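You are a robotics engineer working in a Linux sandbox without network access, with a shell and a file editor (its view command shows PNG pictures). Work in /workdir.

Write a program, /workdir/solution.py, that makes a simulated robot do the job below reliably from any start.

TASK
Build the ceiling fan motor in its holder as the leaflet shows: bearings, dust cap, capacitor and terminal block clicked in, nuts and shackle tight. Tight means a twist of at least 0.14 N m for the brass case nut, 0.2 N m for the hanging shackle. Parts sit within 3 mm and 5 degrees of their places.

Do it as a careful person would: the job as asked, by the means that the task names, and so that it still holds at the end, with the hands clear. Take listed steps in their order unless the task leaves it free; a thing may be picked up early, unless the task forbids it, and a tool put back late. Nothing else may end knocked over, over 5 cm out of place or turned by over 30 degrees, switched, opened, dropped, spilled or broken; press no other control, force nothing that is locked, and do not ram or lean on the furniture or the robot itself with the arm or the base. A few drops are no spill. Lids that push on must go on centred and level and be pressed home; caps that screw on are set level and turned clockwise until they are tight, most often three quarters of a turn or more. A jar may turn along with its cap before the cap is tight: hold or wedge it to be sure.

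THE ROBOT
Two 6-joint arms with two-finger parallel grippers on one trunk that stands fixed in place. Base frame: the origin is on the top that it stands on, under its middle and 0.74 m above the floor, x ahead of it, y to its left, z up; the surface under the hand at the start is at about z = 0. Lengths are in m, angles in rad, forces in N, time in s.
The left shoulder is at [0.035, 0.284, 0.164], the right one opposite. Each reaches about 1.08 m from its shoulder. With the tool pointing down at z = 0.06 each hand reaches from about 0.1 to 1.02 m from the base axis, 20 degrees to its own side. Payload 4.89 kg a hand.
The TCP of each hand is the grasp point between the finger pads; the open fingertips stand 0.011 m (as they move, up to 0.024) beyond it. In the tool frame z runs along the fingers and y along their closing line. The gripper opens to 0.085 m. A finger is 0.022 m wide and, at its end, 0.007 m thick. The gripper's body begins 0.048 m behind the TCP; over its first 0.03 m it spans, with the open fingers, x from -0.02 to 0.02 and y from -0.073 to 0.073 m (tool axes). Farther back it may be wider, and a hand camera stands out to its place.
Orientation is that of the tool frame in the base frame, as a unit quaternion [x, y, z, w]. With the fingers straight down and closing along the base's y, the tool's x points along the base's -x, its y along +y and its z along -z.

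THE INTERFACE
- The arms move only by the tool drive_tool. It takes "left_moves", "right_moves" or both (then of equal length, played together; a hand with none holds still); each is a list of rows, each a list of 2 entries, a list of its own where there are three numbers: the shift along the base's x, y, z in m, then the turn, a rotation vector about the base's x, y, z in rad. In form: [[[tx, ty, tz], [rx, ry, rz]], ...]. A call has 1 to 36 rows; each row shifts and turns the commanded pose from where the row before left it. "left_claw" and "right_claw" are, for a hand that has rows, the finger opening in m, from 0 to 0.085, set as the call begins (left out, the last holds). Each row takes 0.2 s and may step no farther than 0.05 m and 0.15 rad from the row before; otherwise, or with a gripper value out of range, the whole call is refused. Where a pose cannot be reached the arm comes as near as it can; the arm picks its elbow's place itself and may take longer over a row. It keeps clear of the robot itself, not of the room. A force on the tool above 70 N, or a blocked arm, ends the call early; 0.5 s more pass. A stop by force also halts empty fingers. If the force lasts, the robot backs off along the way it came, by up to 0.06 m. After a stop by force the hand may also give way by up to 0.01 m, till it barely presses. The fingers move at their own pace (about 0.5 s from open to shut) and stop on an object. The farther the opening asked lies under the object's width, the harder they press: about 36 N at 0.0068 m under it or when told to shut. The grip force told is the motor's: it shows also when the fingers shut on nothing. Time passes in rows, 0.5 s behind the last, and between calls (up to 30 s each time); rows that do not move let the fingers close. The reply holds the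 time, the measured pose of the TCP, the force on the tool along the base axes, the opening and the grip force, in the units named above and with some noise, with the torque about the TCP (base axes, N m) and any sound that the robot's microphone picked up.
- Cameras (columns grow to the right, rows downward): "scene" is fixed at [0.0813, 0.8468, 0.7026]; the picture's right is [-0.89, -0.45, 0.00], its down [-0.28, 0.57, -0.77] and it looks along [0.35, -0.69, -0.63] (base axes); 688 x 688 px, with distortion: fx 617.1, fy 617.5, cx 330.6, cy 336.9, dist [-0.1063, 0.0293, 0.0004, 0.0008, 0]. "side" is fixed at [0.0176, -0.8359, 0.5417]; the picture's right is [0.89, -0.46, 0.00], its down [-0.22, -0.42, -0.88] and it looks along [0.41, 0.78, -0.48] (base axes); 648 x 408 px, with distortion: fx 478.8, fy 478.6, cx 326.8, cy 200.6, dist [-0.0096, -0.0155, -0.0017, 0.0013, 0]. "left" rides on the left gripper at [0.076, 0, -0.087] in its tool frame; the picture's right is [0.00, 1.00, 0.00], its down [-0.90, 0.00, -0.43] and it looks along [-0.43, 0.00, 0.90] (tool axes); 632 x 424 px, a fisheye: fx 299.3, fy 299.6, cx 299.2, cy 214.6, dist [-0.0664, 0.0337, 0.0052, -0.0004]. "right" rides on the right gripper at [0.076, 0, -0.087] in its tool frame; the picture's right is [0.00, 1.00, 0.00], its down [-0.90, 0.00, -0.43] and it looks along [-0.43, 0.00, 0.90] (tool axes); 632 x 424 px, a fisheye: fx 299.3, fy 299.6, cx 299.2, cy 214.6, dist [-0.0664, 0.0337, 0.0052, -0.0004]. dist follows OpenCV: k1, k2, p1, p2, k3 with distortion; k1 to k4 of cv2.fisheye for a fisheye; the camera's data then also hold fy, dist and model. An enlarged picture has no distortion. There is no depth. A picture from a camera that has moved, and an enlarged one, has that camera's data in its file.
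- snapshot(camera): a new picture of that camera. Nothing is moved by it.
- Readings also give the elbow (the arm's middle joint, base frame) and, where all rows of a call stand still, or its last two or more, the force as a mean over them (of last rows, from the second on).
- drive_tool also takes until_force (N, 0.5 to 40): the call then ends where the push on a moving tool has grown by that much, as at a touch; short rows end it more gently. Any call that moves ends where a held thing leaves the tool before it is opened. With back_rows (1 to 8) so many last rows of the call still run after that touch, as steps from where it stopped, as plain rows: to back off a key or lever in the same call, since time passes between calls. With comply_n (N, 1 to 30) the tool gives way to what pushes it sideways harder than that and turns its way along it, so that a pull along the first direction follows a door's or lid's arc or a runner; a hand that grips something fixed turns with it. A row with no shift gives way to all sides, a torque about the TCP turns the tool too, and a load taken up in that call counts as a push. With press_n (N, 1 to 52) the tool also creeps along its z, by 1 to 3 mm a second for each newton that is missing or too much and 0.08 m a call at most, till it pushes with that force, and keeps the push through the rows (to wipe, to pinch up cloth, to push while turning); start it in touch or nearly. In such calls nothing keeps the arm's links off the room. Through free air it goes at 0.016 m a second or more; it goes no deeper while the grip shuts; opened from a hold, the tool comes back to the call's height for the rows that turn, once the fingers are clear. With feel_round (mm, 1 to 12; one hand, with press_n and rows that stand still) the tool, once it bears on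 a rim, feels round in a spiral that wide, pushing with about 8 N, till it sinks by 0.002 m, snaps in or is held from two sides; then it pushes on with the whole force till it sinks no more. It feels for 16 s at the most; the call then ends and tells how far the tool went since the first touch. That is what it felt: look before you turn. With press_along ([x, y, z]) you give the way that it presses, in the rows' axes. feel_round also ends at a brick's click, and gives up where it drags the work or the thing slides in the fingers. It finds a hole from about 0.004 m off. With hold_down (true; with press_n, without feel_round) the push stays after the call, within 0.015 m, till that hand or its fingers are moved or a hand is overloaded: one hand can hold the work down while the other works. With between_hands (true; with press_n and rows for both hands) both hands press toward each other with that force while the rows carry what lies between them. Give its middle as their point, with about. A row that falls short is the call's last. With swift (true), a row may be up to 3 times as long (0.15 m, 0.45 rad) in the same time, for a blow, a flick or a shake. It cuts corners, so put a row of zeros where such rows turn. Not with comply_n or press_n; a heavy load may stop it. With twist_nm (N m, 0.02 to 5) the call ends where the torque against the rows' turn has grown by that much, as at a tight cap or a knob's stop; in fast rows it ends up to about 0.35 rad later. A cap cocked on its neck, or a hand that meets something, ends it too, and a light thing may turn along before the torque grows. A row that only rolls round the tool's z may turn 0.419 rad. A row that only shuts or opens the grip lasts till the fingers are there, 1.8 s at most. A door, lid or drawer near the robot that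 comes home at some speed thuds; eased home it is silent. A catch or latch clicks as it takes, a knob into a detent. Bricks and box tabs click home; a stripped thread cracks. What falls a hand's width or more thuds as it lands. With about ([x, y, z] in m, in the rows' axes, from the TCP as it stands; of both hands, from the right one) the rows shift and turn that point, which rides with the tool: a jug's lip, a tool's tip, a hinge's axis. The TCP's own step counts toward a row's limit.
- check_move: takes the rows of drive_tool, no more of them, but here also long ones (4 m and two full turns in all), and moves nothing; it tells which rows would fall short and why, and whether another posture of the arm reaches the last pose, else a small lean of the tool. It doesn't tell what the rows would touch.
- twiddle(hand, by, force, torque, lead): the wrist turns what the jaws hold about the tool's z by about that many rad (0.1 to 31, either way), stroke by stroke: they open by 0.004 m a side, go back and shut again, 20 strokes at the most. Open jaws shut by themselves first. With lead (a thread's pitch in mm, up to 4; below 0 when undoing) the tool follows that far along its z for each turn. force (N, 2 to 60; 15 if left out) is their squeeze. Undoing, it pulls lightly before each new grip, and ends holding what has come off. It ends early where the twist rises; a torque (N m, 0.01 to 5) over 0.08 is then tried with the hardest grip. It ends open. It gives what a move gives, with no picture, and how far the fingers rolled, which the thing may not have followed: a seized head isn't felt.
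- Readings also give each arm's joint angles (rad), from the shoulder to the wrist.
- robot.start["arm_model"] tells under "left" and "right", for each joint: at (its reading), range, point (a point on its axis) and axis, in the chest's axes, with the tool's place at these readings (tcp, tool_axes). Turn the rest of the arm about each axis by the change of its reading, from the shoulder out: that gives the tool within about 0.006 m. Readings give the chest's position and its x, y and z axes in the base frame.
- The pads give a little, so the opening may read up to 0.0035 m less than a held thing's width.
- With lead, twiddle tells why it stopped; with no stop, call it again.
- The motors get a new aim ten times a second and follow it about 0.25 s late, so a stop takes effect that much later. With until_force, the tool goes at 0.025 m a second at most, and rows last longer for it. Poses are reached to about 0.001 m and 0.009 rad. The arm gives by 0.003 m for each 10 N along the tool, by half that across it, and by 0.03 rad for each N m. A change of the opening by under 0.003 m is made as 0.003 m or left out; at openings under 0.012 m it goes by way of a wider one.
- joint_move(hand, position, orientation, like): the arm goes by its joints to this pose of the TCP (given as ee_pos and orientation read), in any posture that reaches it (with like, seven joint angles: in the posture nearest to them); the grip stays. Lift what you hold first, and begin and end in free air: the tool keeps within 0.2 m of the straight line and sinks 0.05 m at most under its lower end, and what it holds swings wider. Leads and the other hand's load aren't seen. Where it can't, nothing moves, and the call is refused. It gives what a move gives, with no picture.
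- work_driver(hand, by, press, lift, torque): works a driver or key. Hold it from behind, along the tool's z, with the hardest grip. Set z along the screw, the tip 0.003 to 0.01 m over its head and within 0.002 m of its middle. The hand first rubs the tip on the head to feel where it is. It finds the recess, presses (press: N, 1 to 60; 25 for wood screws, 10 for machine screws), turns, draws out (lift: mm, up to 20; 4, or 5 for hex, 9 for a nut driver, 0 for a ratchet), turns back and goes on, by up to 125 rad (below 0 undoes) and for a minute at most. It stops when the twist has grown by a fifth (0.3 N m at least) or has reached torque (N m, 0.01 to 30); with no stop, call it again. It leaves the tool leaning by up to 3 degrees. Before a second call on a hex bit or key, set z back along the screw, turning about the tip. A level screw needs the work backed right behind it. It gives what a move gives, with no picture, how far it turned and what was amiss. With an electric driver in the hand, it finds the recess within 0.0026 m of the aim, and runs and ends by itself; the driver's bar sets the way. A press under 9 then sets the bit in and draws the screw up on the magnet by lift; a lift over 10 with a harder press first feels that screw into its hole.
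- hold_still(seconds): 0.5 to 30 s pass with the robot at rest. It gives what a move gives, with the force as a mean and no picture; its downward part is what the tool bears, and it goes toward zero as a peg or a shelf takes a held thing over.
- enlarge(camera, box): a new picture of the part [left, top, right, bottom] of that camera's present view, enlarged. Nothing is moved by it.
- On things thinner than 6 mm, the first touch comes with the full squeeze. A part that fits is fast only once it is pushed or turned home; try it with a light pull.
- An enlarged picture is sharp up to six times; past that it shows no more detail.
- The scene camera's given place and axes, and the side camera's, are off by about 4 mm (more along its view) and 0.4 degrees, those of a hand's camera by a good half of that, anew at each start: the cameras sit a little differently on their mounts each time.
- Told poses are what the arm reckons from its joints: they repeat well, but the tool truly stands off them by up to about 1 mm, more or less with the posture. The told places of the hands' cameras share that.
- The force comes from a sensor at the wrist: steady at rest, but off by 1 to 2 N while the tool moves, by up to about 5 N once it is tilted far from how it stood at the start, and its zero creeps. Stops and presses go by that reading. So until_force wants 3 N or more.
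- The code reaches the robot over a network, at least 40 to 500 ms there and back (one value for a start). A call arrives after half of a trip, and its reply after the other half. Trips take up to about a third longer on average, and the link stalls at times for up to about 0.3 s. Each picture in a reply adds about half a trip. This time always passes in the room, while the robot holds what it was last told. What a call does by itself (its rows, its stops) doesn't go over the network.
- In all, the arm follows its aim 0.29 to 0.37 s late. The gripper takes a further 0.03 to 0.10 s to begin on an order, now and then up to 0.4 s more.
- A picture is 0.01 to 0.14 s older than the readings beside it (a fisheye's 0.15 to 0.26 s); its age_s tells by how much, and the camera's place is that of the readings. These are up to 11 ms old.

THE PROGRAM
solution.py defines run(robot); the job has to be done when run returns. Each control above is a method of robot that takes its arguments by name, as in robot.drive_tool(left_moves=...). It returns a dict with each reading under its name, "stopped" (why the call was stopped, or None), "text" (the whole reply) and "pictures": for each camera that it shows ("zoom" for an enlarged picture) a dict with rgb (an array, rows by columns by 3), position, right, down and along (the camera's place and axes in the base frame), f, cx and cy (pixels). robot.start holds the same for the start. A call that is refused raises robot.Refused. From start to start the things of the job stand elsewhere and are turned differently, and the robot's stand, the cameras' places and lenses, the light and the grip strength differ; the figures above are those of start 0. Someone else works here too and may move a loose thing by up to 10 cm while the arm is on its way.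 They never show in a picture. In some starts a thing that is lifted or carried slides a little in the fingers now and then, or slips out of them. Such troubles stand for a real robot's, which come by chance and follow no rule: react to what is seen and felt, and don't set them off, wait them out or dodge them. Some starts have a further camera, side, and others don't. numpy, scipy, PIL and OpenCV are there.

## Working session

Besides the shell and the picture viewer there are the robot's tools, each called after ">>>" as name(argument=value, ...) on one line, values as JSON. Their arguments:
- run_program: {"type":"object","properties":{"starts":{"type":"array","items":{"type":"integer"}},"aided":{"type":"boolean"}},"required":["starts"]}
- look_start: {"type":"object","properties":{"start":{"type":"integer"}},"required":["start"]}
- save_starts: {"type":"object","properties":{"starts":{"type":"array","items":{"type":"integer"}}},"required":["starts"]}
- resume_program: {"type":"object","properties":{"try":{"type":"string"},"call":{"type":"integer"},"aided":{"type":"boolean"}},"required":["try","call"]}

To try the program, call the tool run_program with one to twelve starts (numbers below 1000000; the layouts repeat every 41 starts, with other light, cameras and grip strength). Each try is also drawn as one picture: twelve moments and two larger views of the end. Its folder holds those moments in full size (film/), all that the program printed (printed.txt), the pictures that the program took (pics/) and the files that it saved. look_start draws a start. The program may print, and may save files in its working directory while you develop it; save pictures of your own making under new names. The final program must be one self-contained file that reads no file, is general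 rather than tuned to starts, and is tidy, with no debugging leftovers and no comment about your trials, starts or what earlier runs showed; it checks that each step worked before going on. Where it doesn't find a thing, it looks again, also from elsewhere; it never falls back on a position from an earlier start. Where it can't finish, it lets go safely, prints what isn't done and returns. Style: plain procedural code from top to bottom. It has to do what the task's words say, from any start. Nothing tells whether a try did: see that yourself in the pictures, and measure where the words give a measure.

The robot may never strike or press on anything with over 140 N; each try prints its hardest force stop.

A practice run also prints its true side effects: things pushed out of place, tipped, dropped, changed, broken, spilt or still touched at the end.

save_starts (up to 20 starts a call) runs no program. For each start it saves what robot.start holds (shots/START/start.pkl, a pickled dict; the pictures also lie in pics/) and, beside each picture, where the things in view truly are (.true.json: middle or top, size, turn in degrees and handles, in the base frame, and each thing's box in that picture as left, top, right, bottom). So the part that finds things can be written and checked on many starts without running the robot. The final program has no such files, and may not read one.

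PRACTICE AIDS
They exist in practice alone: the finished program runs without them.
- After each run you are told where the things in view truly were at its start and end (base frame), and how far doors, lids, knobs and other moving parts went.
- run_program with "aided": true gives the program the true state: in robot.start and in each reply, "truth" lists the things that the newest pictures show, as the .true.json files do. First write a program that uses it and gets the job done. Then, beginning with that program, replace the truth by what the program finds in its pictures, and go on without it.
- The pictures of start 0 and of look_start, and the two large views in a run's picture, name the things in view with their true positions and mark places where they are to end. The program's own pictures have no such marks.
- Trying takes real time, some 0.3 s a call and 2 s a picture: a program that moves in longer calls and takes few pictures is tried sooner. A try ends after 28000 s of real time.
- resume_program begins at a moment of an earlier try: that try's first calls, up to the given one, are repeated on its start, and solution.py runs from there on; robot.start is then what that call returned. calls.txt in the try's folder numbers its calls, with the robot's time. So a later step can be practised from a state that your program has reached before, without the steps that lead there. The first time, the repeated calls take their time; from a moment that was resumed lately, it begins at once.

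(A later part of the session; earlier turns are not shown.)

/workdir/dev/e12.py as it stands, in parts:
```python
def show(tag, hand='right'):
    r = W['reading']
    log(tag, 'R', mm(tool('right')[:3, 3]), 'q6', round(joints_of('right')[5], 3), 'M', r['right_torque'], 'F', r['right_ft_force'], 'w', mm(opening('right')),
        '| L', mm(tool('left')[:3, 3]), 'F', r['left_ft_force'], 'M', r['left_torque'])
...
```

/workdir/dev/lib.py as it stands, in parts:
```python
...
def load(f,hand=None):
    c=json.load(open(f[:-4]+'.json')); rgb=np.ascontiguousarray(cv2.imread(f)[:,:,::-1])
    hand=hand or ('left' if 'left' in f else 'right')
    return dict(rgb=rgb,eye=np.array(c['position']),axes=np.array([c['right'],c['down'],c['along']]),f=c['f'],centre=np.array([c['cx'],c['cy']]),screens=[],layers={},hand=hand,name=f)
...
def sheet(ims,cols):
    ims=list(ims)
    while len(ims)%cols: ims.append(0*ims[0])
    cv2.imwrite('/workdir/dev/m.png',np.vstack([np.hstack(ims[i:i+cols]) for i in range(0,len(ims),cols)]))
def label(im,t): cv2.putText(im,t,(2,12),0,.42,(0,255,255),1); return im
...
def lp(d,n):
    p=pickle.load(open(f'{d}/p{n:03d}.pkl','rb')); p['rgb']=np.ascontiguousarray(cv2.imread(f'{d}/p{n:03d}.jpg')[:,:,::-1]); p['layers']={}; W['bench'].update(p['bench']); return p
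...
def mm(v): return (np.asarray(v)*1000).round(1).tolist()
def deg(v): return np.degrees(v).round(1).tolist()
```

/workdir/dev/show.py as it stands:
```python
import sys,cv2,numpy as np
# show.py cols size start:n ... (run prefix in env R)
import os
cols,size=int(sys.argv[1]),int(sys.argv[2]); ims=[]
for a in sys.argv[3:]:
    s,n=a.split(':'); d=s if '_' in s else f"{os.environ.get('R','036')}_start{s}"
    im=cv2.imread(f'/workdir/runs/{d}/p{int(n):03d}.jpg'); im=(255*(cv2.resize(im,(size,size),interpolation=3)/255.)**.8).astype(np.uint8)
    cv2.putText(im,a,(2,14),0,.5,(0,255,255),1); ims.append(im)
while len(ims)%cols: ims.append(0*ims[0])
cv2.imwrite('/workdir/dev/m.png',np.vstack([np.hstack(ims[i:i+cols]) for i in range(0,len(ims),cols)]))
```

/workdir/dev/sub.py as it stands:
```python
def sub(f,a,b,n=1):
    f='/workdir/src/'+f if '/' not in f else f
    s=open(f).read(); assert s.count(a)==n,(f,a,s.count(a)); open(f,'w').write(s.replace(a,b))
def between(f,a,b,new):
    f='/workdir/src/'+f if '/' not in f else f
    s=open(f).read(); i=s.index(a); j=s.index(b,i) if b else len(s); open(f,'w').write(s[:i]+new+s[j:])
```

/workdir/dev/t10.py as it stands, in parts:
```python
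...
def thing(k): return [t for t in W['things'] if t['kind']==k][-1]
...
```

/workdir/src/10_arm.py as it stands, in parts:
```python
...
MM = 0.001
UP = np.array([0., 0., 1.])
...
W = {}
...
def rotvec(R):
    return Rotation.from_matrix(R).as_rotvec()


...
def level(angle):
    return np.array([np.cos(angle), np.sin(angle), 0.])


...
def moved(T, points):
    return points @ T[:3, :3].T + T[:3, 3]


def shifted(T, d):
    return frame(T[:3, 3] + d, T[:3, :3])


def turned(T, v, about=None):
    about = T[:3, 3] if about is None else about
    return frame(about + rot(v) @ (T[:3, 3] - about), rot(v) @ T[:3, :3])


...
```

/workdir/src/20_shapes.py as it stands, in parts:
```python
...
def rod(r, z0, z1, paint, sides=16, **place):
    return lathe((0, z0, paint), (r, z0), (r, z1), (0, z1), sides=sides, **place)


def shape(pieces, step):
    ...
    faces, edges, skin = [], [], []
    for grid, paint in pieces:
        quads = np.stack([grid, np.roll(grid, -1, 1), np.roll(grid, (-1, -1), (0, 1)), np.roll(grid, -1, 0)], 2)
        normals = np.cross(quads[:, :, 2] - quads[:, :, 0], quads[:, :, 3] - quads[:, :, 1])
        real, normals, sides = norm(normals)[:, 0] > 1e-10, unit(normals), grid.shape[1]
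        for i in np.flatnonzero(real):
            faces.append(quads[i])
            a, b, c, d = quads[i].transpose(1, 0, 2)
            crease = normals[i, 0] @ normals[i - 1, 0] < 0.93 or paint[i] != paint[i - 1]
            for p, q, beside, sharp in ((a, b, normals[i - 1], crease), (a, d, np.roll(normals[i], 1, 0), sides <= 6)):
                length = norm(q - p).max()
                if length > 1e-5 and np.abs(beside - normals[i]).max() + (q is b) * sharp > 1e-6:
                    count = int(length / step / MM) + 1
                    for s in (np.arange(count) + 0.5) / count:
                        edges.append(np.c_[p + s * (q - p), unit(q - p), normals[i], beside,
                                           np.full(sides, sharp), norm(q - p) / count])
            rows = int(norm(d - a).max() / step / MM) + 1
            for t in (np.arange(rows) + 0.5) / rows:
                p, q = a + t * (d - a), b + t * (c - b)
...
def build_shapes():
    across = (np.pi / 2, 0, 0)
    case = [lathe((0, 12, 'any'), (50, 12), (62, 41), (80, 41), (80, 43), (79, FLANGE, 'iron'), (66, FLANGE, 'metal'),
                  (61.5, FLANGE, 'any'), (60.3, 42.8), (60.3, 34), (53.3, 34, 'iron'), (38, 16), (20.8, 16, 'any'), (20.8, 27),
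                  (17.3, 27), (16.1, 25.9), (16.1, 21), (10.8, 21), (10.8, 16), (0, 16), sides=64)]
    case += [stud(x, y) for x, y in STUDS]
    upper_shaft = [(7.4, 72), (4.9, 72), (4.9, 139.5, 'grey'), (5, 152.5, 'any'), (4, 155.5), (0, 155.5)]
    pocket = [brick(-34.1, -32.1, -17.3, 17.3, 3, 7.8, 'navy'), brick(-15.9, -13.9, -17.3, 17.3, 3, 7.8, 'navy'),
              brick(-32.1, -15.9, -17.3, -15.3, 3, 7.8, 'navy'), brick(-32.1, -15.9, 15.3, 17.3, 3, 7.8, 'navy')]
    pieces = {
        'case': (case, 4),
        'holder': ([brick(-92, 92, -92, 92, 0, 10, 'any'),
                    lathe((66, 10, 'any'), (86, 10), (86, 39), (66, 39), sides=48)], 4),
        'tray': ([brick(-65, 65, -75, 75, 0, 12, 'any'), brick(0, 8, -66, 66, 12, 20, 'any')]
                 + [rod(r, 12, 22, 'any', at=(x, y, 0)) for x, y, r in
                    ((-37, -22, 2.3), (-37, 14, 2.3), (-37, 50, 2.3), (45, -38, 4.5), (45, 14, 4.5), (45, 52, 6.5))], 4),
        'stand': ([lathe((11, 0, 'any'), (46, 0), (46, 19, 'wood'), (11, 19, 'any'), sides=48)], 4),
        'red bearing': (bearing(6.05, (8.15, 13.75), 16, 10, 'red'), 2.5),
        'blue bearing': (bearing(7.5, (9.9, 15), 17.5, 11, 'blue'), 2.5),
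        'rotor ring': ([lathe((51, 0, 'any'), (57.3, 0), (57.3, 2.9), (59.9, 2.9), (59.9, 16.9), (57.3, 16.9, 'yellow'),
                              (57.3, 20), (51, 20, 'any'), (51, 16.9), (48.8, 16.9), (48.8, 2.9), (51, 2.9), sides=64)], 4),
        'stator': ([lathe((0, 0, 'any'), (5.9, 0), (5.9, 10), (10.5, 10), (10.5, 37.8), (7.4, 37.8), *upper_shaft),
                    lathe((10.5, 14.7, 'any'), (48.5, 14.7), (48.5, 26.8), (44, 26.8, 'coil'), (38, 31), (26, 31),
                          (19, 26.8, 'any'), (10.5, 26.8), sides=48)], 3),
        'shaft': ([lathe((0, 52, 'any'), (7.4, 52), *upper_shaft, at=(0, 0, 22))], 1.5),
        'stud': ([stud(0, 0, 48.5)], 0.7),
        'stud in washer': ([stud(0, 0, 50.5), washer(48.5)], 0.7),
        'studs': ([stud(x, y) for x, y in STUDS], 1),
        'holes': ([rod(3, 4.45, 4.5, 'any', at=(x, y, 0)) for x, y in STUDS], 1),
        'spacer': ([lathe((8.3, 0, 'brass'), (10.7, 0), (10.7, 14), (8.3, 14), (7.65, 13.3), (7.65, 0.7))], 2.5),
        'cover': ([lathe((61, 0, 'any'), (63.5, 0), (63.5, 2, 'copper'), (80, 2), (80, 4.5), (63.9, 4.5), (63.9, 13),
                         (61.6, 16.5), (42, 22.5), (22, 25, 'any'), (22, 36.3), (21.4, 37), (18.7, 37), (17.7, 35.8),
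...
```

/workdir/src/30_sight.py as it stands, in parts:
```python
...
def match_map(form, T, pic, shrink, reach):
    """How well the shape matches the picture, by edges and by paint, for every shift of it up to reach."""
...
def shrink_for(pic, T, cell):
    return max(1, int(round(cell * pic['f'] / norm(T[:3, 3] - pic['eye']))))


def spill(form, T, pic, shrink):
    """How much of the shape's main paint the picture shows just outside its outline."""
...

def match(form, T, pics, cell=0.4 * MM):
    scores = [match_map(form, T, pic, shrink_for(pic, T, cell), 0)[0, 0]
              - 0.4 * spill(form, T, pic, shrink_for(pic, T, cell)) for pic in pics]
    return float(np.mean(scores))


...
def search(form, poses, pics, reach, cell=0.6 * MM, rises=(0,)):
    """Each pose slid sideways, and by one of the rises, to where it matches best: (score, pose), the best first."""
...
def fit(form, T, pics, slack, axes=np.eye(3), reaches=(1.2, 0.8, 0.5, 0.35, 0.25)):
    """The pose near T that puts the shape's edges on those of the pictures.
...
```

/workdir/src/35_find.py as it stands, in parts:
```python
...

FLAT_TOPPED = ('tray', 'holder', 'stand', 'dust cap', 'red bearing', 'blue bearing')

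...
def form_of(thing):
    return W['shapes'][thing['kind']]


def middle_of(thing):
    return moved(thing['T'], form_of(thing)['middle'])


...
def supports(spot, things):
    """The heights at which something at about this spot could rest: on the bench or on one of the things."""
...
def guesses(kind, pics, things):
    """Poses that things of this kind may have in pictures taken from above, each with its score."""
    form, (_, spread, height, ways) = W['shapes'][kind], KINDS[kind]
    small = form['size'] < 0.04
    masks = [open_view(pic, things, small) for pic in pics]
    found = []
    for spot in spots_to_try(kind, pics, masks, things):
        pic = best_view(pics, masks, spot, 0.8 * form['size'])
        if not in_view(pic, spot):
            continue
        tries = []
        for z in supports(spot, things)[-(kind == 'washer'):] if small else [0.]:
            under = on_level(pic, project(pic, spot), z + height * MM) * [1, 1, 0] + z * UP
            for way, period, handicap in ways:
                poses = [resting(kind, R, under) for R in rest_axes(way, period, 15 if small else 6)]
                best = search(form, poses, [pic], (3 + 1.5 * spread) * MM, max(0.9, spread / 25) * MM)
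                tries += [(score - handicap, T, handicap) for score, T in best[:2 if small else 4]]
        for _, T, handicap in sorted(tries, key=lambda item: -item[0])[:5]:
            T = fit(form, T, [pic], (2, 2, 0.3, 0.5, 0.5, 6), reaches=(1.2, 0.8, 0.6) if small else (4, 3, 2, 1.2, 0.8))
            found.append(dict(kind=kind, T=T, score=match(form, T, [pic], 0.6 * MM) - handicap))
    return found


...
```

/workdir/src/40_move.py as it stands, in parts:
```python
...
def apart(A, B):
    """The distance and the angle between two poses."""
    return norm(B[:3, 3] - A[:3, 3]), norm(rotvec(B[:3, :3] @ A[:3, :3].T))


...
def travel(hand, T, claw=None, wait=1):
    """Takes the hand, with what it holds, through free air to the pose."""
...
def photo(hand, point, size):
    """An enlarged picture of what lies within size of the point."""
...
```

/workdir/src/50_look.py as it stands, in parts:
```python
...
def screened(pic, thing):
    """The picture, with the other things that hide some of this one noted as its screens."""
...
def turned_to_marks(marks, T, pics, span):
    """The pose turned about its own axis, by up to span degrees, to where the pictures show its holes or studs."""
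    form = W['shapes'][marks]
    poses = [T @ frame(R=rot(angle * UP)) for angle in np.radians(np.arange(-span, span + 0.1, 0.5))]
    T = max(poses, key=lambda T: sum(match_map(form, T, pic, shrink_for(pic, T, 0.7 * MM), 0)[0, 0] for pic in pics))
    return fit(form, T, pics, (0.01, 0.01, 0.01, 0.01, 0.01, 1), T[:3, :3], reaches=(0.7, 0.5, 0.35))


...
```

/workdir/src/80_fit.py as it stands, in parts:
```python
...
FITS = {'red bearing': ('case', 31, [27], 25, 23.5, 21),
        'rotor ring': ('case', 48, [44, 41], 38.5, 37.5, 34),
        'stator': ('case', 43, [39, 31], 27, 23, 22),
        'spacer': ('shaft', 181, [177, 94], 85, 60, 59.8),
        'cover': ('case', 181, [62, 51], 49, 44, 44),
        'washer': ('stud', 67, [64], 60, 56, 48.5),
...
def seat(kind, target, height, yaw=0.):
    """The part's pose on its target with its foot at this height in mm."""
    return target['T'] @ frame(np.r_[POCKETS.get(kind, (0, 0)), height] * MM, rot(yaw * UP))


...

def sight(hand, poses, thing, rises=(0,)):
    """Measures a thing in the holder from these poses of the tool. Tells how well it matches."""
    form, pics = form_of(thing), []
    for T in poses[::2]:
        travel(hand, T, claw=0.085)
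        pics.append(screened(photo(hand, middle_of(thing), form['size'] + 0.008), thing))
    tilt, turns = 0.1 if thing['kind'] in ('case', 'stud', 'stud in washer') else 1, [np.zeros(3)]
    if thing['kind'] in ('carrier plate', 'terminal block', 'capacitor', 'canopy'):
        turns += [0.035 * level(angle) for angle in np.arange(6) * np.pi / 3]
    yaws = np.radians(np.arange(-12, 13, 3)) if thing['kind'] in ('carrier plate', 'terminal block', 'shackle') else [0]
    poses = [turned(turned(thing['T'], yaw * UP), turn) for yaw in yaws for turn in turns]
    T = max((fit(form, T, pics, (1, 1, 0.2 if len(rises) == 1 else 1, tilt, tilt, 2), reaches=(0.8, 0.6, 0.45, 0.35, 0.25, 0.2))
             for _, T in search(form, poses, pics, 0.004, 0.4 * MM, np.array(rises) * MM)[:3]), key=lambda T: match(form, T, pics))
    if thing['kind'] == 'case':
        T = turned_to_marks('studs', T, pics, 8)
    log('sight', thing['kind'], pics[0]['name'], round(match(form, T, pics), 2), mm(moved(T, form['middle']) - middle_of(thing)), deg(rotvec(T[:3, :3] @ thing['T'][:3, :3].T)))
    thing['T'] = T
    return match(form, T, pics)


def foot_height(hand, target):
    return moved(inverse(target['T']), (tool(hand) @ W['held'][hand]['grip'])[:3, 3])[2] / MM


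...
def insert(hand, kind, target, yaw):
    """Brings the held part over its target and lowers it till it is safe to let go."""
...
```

```bash
cd /workdir
for s in 1 2 3 7 11 12; do echo == $s; grep -h "NOT THERE\|has been moved\|found again\|inspect.*moved \([4-9]\|[0-9][0-9]\)" runs/036_start$s/log.txt | grep -v "inspect stator -> stator" | cut -c1-130 | head -12; done; ls runs/036_start1 | grep -v "^p[0-9]\|^state"; grep -il "moved\|someone" runs/036_start1/*.txt
```

```text
== 1
[302 665s] inspect nut -> NOT THERE p099 0.72 [228.9, -309.7, 9.6] moved 0.0 tilt 90.1 true-est [35.1, 64.7, 0.4]
[539 1283s] found again nut 0.74 [263.7, -245.2, 9.7]
== 2
[157 406s] inspect spacer -> spacer p055 0.84 [395.9, -185.0, 23.0] moved 16.1 tilt 0.0 true-est [0.1, -0.0, -0.0]
[401 967s] TROUBLE the blue bearing has been moved
[405 973s] inspect blue bearing -> NOT THERE p140 0.89 [157.3, -142.8, 5.5] moved 0.0 tilt 0.0 true-est [-52.3, 34.8, 0.5]
[409 987s] found again blue bearing 0.91 [104.2, -108.0, 5.5]
[641 1560s] inspect shackle -> shackle p203 0.55 [520.8, -369.5, 16.1] moved 4.2 tilt 79.9 
== 3
[100 250s] found again rotor ring 0.89 [555.9, 391.0, 10.3]
[388 932s] inspect nut -> nut p105 0.67 [403.1, -477.9, 21.8] moved 13.3 tilt 90.0 true-est [-1.1, -0.1, 0.2]
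[724 1704s] inspect capacitor -> capacitor p173 0.82 [243.6, 232.5, 12.6] moved 4.3 tilt 90.0 
[818 1910s] found again canopy 0.74 [126.4, 105.3, 35.4]
== 7
[58 145s] inspect spacer -> spacer p025 0.78 [172.2, -168.6, 11.7] moved 4.3 tilt 33.7 true-est [-0.2, -0.4, -0.7]
[509 1159s] inspect nut -> nut p125 0.66 [374.7, -418.8, 21.8] moved 4.0 tilt 90.0 true-est [-0.7, -1.2, 0.2]
[824 1833s] TROUBLE the shackle has been moved
[830 1847s] TROUBLE the shackle has been moved
[836 1862s] TROUBLE the shackle has been moved
[842 1877s] TROUBLE the shackle has been moved
[842 1877s] GAVE UP shackle the shackle has been moved
== 11
[327 805s] inspect nut -> nut p104 0.56 [443.0, -21.1, 89.3] moved 20.7 tilt 0.0 true-est [2.0, -0.9, 9.7]
[333 816s] TROUBLE the nut has been moved
[337 822s] inspect nut -> nut p109 0.65 [444.0, -25.9, 98.6] moved 10.5 tilt 14.0 true-est [-0.0, -1.1, -0.6]
[443 1035s] inspect blue bearing -> blue bearing p152 0.88 [476.4, -68.3, 5.5] moved 15.3 tilt 0.0 true-est [-0.4, 0.3, 0.5]
== 12
[64 180s] found again red bearing 0.93 [180.6, -171.3, 4.9]
[142 339s] found again stator 0.36 [462.2, -194.0, 77.9]
[145 352s] found again stator 0.39 [465.7, -192.0, 77.7]
[150 368s] found again stator 0.38 [468.9, -207.0, 77.7]
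[159 388s] found again stator 0.36 [462.2, -194.0, 77.9]
[330 775s] inspect nut -> nut p108 0.47 [410.4, -203.2, -1.9] moved 19.0 tilt 26.3 true-est [-6.4, 0.2, 15.9]
[342 803s] inspect nut -> nut p113 0.77 [404.2, -202.9, 14.0] moved 16.5 tilt 180.0 true-est [-0.2, -0.1, 0.0]
[369 865s] inspect nut -> nut p120 0.72 [422.9, -200.4, 25.0] moved 15.4 tilt 90.0 true-est [0.1, 0.4, 1.0]
[384 897s] inspect nut -> nut p124 0.71 [425.4, -199.7, 30.0] moved 16.0 tilt 0.0 true-est [-0.4, 0.7, 0.0]
[492 1164s] inspect nut -> nut p138 0.76 [424.6, -200.1, 25.4] moved 15.6 tilt 90.0 true-est [-0.6, 0.1, 0.6]
[507 1197s] inspect nut -> nut p142 0.72 [425.0, -199.7, 29.4] moved 15.4 tilt 0.0 true-est [0.0, -0.3, 0.6]
[578 1400s] found again nut 0.62 [375.6, -200.0, 9.7]
calls.txt
film
film.png
log.txt
pics
printed.txt
solution.py
track.txt
runs/036_start1/log.txt
```

```bash
cd /workdir && cp -r src dev/src_036 && cat > /tmp/e1.py <<'E'
import sys; sys.path.insert(0,'/workdir/dev')
from sub import *
# shapes
sub('20_shapes.py',"""            crease = normals[i, 0] @ normals[i - 1, 0] < 0.93 or paint[i] != paint[i - 1]
""","""            crease = normals[i, 0] @ normals[i - 1, 0] < 0.93 or paint[i] != paint[i - 1]
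            crease = crease and 'coil' not in (paint[i], paint[i - 1])
""")
sub('20_shapes.py',"(4.9, 139.5, 'grey'), (5, 152.5, 'any'), (4, 155.5)","(4.9, 139.5), (5, 139.6), (5, 152.5), (4, 155.5)")
sub('20_shapes.py',"""(48.5, 26.8), (44, 26.8, 'coil'), (38, 31), (26, 31),
                          (19, 26.8, 'any'), (10.5, 26.8), sides=48)], 3),""","""(48.5, 26.8), (42.5, 26.8, 'coil'), (40, 30), (35, 30),
                          (33, 26.8, 'any'), (28.5, 26.8, 'coil'), (26, 30), (23, 30), (20.5, 26.8, 'any'), (10.5, 26.8),
                          sides=48)], 3),""")
sub('20_shapes.py',"""        'red bearing': (bearing""","""        'lump': ([rod(30, 0, 25, 'any')], 4),
        'red bearing': (bearing""")
# match without spill
sub('30_sight.py',"""def match(form, T, pics, cell=0.4 * MM):
    scores = [match_map(form, T, pic, shrink_for(pic, T, cell), 0)[0, 0]
              - 0.4 * spill(form, T, pic, shrink_for(pic, T, cell)) for pic in pics]
    return float(np.mean(scores))
""","""def match(form, T, pics, cell=0.4 * MM, alone=True):
    \"\"\"How well the shape matches the pictures, up to 1. alone: nothing of its own colour should be round it.\"\"\"
    scores = [match_map(form, T, pic, shrink_for(pic, T, cell), 0)[0, 0]
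              - (0.4 * spill(form, T, pic, shrink_for(pic, T, cell)) if alone else 0) for pic in pics]
    return float(np.mean(scores))
""")
sub('35_find.py',"""        for z in supports(spot, things)[-(kind == 'washer'):] if small else [0.]:""",
"""        for z in supports(spot, things)[-(kind == 'washer'):] if small else [0.] + [ON_STAND] * (kind == 'stator'):""")
sub('35_find.py',"""FLAT_TOPPED = (""","""ON_STAND = 0.0043
FLAT_TOPPED = (""")
between('80_fit.py','def sight(','def foot_height','''def measure(thing, pics, rises=(0,)):
    """Measures a thing in the holder, near where it is thought to be. Tells how well it matches."""
    form, kind, T = form_of(thing), thing['kind'], thing['T']
    pics, poses = [screened(pic, thing) for pic in pics], [T]
    if kind in ('carrier plate', 'terminal block', 'capacitor', 'canopy'):
        poses += [turned(T, 0.035 * level(angle)) for angle in np.arange(6) * np.pi / 3]
    if kind in ('carrier plate', 'terminal block', 'shackle'):
        poses = [turned(P, yaw * UP) for P in poses for yaw in np.radians(np.arange(-12, 13, 3))]
    if kind == 'shaft':
        poses, rises = [shifted(T, (x, y, 0)) for x, y in product((-0.002, 0, 0.002), repeat=2)], (-1.5, 0, 1.5)
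    tilt = 0.1 if kind in ('case', 'stud', 'stud in washer') else 1
    found = [T] + [P for _, P in search(form, poses, pics, 0.004, 0.4 * MM, np.array(rises) * MM)[:3]]
    found = [fit(form, P, pics, (1, 1, 0.2 if len(rises) == 1 else 1, tilt, tilt, 2), reaches=(0.8, 0.6, 0.45, 0.35, 0.25, 0.2))
             for P in found]
    T = max(found, key=lambda P: match(form, P, pics, alone=False) - 10 * apart(P, thing['T'])[0])
    if kind == 'case':
        T = turned_to_marks('studs', T, pics, 8)
    log('sight', kind, pics[0].get('name'), round(match(form, T, pics, alone=False), 2), mm(moved(T, form['middle']) - middle_of(thing)), deg(rotvec(T[:3, :3] @ thing['T'][:3, :3].T)))
    thing['T'] = T
    return match(form, T, pics, alone=False)


def pictures_from(hand, poses, thing):
    pics = []
    for T in poses:
        travel(hand, T, claw=0.085)
        pics.append(photo(hand, middle_of(thing), form_of(thing)['size'] + 0.008))
    return pics


''')
E
python3 /tmp/e1.py && cat > dev/t24.py <<'E'
exec(open('/workdir/dev/lib.py').read())
import re
R=os.environ.get('R','036')
def log(*a): print('   new',*a[2:])
for s in map(int,sys.argv[2:]):
    d=f'runs/{R}_start{s}'; sts=sorted(glob.glob(d+'/state_*.pkl'))
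    for l in open(d+'/log.txt'):
        m=re.match(r'\[(\d+) \d+s\] sight (.*) p(\d+) (.*)',l)
        if m and m[2] in sys.argv[1].split(','):
            f=[f for f in sts if int(os.path.basename(f)[6:10])<int(m[1])][-1]
            W.update(pickle.load(open(f,'rb'))['W']); k=m[2]
            if k in ('shaft','case'): th=dict(kind=k,T=W['case']['T'].copy()); r=(0,)
            else:
                th=[t for t in W['things'] if t['kind']==k][0]; th['T']=seat(k,dict(T=W['case']['T']),FITS[k][5]); r=np.arange(-2,9)
            print(s,m[1],k,m[4],end='')
            measure(th,[lp(d,int(m[3])+i) for i in (0,1)],r)
E
python3 dev/t24.py shaft 1 3 7 12; python3 dev/t24.py "rotor ring,canopy,stator" 1 3 7 11 12
```

```text
1 645 shaft 0.57 [-1.1, 0.1, 0.0] [0.0, 0.0, -0.0]   new p150 0.73 [-1.1, 0.1, 0.0] [0.0, 0.0, -0.0]
1 678 shaft 0.34 [-0.7, -0.1, -0.0] [0.1, -0.2, -0.1]   new p158 0.65 [-1.0, -0.0, -1.5] [0.3, 0.3, 0.0]
1 711 shaft 0.54 [-0.8, 0.2, -0.1] [0.0, -0.0, 0.1]   new p166 0.81 [-0.8, 0.2, -0.6] [0.1, -0.0, 0.1]
1 899 shaft 0.23 [-1.3, 0.0, 0.0] [-0.1, 0.0, -0.0]   new p206 0.8 [-1.2, 0.0, -2.6] [-0.1, 0.2, -0.0]
1 907 shaft 0.39 [-1.0, 0.2, 0.0] [0.0, 0.0, 0.0]   new p210 0.82 [-1.0, 0.2, -0.1] [0.0, 0.0, 0.0]
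1 930 shaft 0.34 [-1.1, -0.1, -0.2] [-0.1, 0.1, -0.1]   new p215 0.83 [-1.0, -0.1, -1.6] [-0.1, 0.1, -0.0]
1 962 shaft 0.43 [-1.5, 0.4, -0.0] [0.3, 0.3, 0.0]   new p223 0.83 [-1.2, 0.2, -0.4] [0.1, -0.0, 0.1]
1 1018 shaft 0.78 [-1.0, 0.2, 0.1] [0.1, 0.1, -0.0]   new p239 0.83 [-1.0, 0.3, 0.9] [0.4, -0.2, -0.1]
3 156 shaft 0.43 [0.4, -0.2, -0.0] [0.1, -0.0, 0.0]   new p055 0.46 [0.4, -0.1, 0.3] [0.1, -0.0, -0.0]
3 580 shaft 0.73 [0.7, 2.5, -0.1] [0.0, 0.1, -0.0]   new p131 0.75 [0.7, 2.5, -1.2] [0.0, 0.0, -0.0]
3 612 shaft 0.16 [1.0, 3.1, 0.0] [-0.6, 0.1, 0.0]   new p139 0.64 [0.7, 2.6, -2.0] [0.1, 0.2, -0.0]
3 620 shaft 0.16 [0.7, 3.2, 0.0] [-0.6, 0.2, 0.0]   new p143 0.67 [0.8, 2.7, -1.6] [-0.1, -0.0, -0.0]
3 628 shaft 0.23 [0.9, 2.9, -0.0] [-0.5, 0.1, -0.0]   new p147 0.61 [0.8, 2.6, 0.2] [-0.1, -0.0, 0.0]
3 636 shaft 0.14 [1.0, 3.1, 0.0] [-0.4, 0.1, -0.0]   new p151 0.64 [1.0, 2.5, -2.6] [-0.1, -0.2, -0.0]
3 645 shaft 0.53 [-1.0, -0.6, -0.0] [0.3, 0.1, 0.1]   new p155 0.5 [-1.0, -0.5, -1.1] [0.2, 0.1, 0.0]
3 778 shaft 0.37 [0.7, 3.3, -0.1] [0.6, 0.4, 0.1]   new p187 0.8 [0.6, 3.0, -1.0] [0.4, 0.4, 0.0]
3 808 shaft 0.36 [0.6, 1.4, -0.0] [0.3, 0.3, -0.0]   new p195 0.78 [0.5, 1.3, -0.7] [0.3, 0.5, 0.0]
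3 826 shaft 0.36 [0.8, 1.2, 0.1] [0.2, 0.2, -0.0]   new p201 0.79 [0.9, 1.2, 0.8] [0.1, 0.1, 0.0]
3 866 shaft 0.8 [1.7, 2.9, -0.2] [0.5, -0.8, 0.0]   new p213 0.77 [1.2, 2.7, -2.0] [-0.1, 0.3, -0.2]
7 160 shaft 0.45 [-0.9, 1.9, 0.0] [-0.1, 0.1, 0.0]   new p055 0.57 [-0.7, 1.4, -2.6] [0.1, 0.1, 0.1]
7 596 shaft 0.76 [-0.1, 1.3, 0.1] [0.1, 0.0, 0.0]   new p139 0.79 [-0.1, 1.3, 0.6] [0.1, 0.0, -0.0]
7 632 shaft 0.4 [-0.6, 1.9, -0.1] [0.1, 0.1, 0.1]   new p147 0.71 [-0.6, 1.8, -1.4] [0.0, 0.1, 0.0]
7 667 shaft 0.49 [-0.7, -0.2, 0.0] [-0.2, 0.2, -0.0]   new p155 0.73 [-0.7, -0.2, -0.2] [-0.2, 0.1, -0.0]
7 758 shaft 0.44 [0.1, 1.7, 0.0] [0.2, -0.0, 0.1]   new p179 0.85 [-0.2, 1.8, 0.0] [0.2, 0.3, 0.0]
7 787 shaft 0.37 [-0.8, 1.6, -0.1] [0.1, 0.2, 0.0]   new p187 0.79 [-0.6, 1.6, -1.2] [-0.1, 0.1, -0.0]
12 191 shaft 0.52 [0.2, 0.5, -0.0] [0.1, -0.2, -0.0]   new p066 0.58 [0.1, 0.3, -1.1] [-0.0, -0.2, 0.1]
12 673 shaft 0.75 [-1.0, -0.2, -0.0] [-0.1, -0.1, -0.0]   new p165 0.76 [-1.0, -0.2, -0.5] [-0.1, -0.1, -0.0]
12 706 shaft 0.39 [-0.3, -0.3, -0.1] [-0.0, 0.1, 0.0]   new p173 0.69 [-0.3, -0.2, -1.8] [0.0, 0.1, 0.0]
12 741 shaft 0.48 [-1.2, 0.0, 0.0] [0.1, 0.3, -0.1]   new p181 0.79 [-1.1, -0.0, 1.4] [0.1, 0.3, -0.1]
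12 885 shaft 0.42 [-1.2, -1.7, -0.1] [0.3, 0.1, -0.0]   new p215 0.83 [-1.2, -1.7, -0.7] [0.3, 0.1, -0.0]
12 913 shaft 0.39 [-1.4, -1.2, 0.1] [0.4, 0.2, -0.1]   new p223 0.82 [-1.3, -1.4, 1.3] [0.1, -0.0, -0.1]
12 953 shaft 0.81 [-1.8, -2.6, -0.1] [-0.2, -0.1, -0.3]   new p235 0.78 [-1.8, -2.6, -0.5] [-0.3, 0.1, -0.0]
1 123 rotor ring 0.75 [-0.2, 0.0, -0.0] [-0.1, -0.3, -0.2]   new p041 0.75 [-0.2, 0.0, 0.0] [-0.1, -0.2, -0.0]
1 147 stator 0.53 [0.1, -0.4, -1.2] [0.1, -0.2, 0.1]   new p049 0.64 [0.2, -0.4, -0.8] [0.0, -0.1, 0.3]
1 978 canopy 0.37 [-0.1, -0.7, 1.3] [-0.8, -0.5, 0.0]   new p227 0.64 [-1.5, -0.3, 1.4] [-0.1, -0.3, -0.0]
3 124 rotor ring 0.83 [-1.1, -0.4, 2.0] [0.1, -0.2, -0.1]   new p043 0.82 [-1.1, -0.4, 2.1] [0.1, -0.2, 0.1]
3 148 stator 0.53 [-0.7, -0.8, 1.2] [0.1, -0.1, 0.1]   new p051 0.68 [-1.0, -1.1, 2.6] [0.3, -0.5, 0.1]
3 842 canopy 0.31 [-0.2, 0.1, 1.7] [-0.2, -0.3, 0.1]   new p205 0.61 [0.7, 1.3, 1.8] [-0.1, -0.0, 0.1]
7 127 rotor ring 0.72 [1.2, 0.2, -1.2] [-0.6, -0.2, 0.1]   new p043 0.82 [0.2, 0.6, 0.0] [-0.1, -0.2, 0.1]
7 151 stator 0.49 [0.1, -0.6, -0.8] [0.0, 0.1, -0.1]   new p051 0.64 [0.1, -0.6, -0.8] [0.1, 0.1, 0.2]
7 803 canopy 0.32 [-0.0, 0.1, 1.1] [-0.0, -0.3, -0.1]   new p191 0.63 [-0.8, 1.7, 1.0] [0.1, -0.1, -0.1]
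11 108 rotor ring 0.63 [-4.0, 0.5, 3.0] [0.5, 0.2, -0.0]   new p038 0.79 [-0.9, 0.1, 0.5] [-0.2, 0.4, -0.1]
11 132 stator 0.52 [-0.5, -0.1, 1.0] [-0.0, -0.0, 0.1]   new p046 0.66 [-0.2, 0.0, -0.3] [-0.1, 0.0, -0.3]
12 122 rotor ring 0.83 [0.3, 0.0, 0.3] [0.2, -0.3, -0.0]   new p041 0.83 [0.2, 0.2, 0.5] [0.1, -0.2, 0.1]
12 183 stator 0.5 [-0.0, 0.3, -1.1] [0.0, -0.1, 0.3]   new p062 0.61 [0.2, 0.4, -1.6] [-0.1, -0.1, 0.1]
12 929 canopy 0.41 [0.1, -0.7, 0.8] [-0.8, -0.7, -0.0]   new p227 0.69 [-1.5, -1.9, 1.3] [-0.1, -0.4, -0.1]
```

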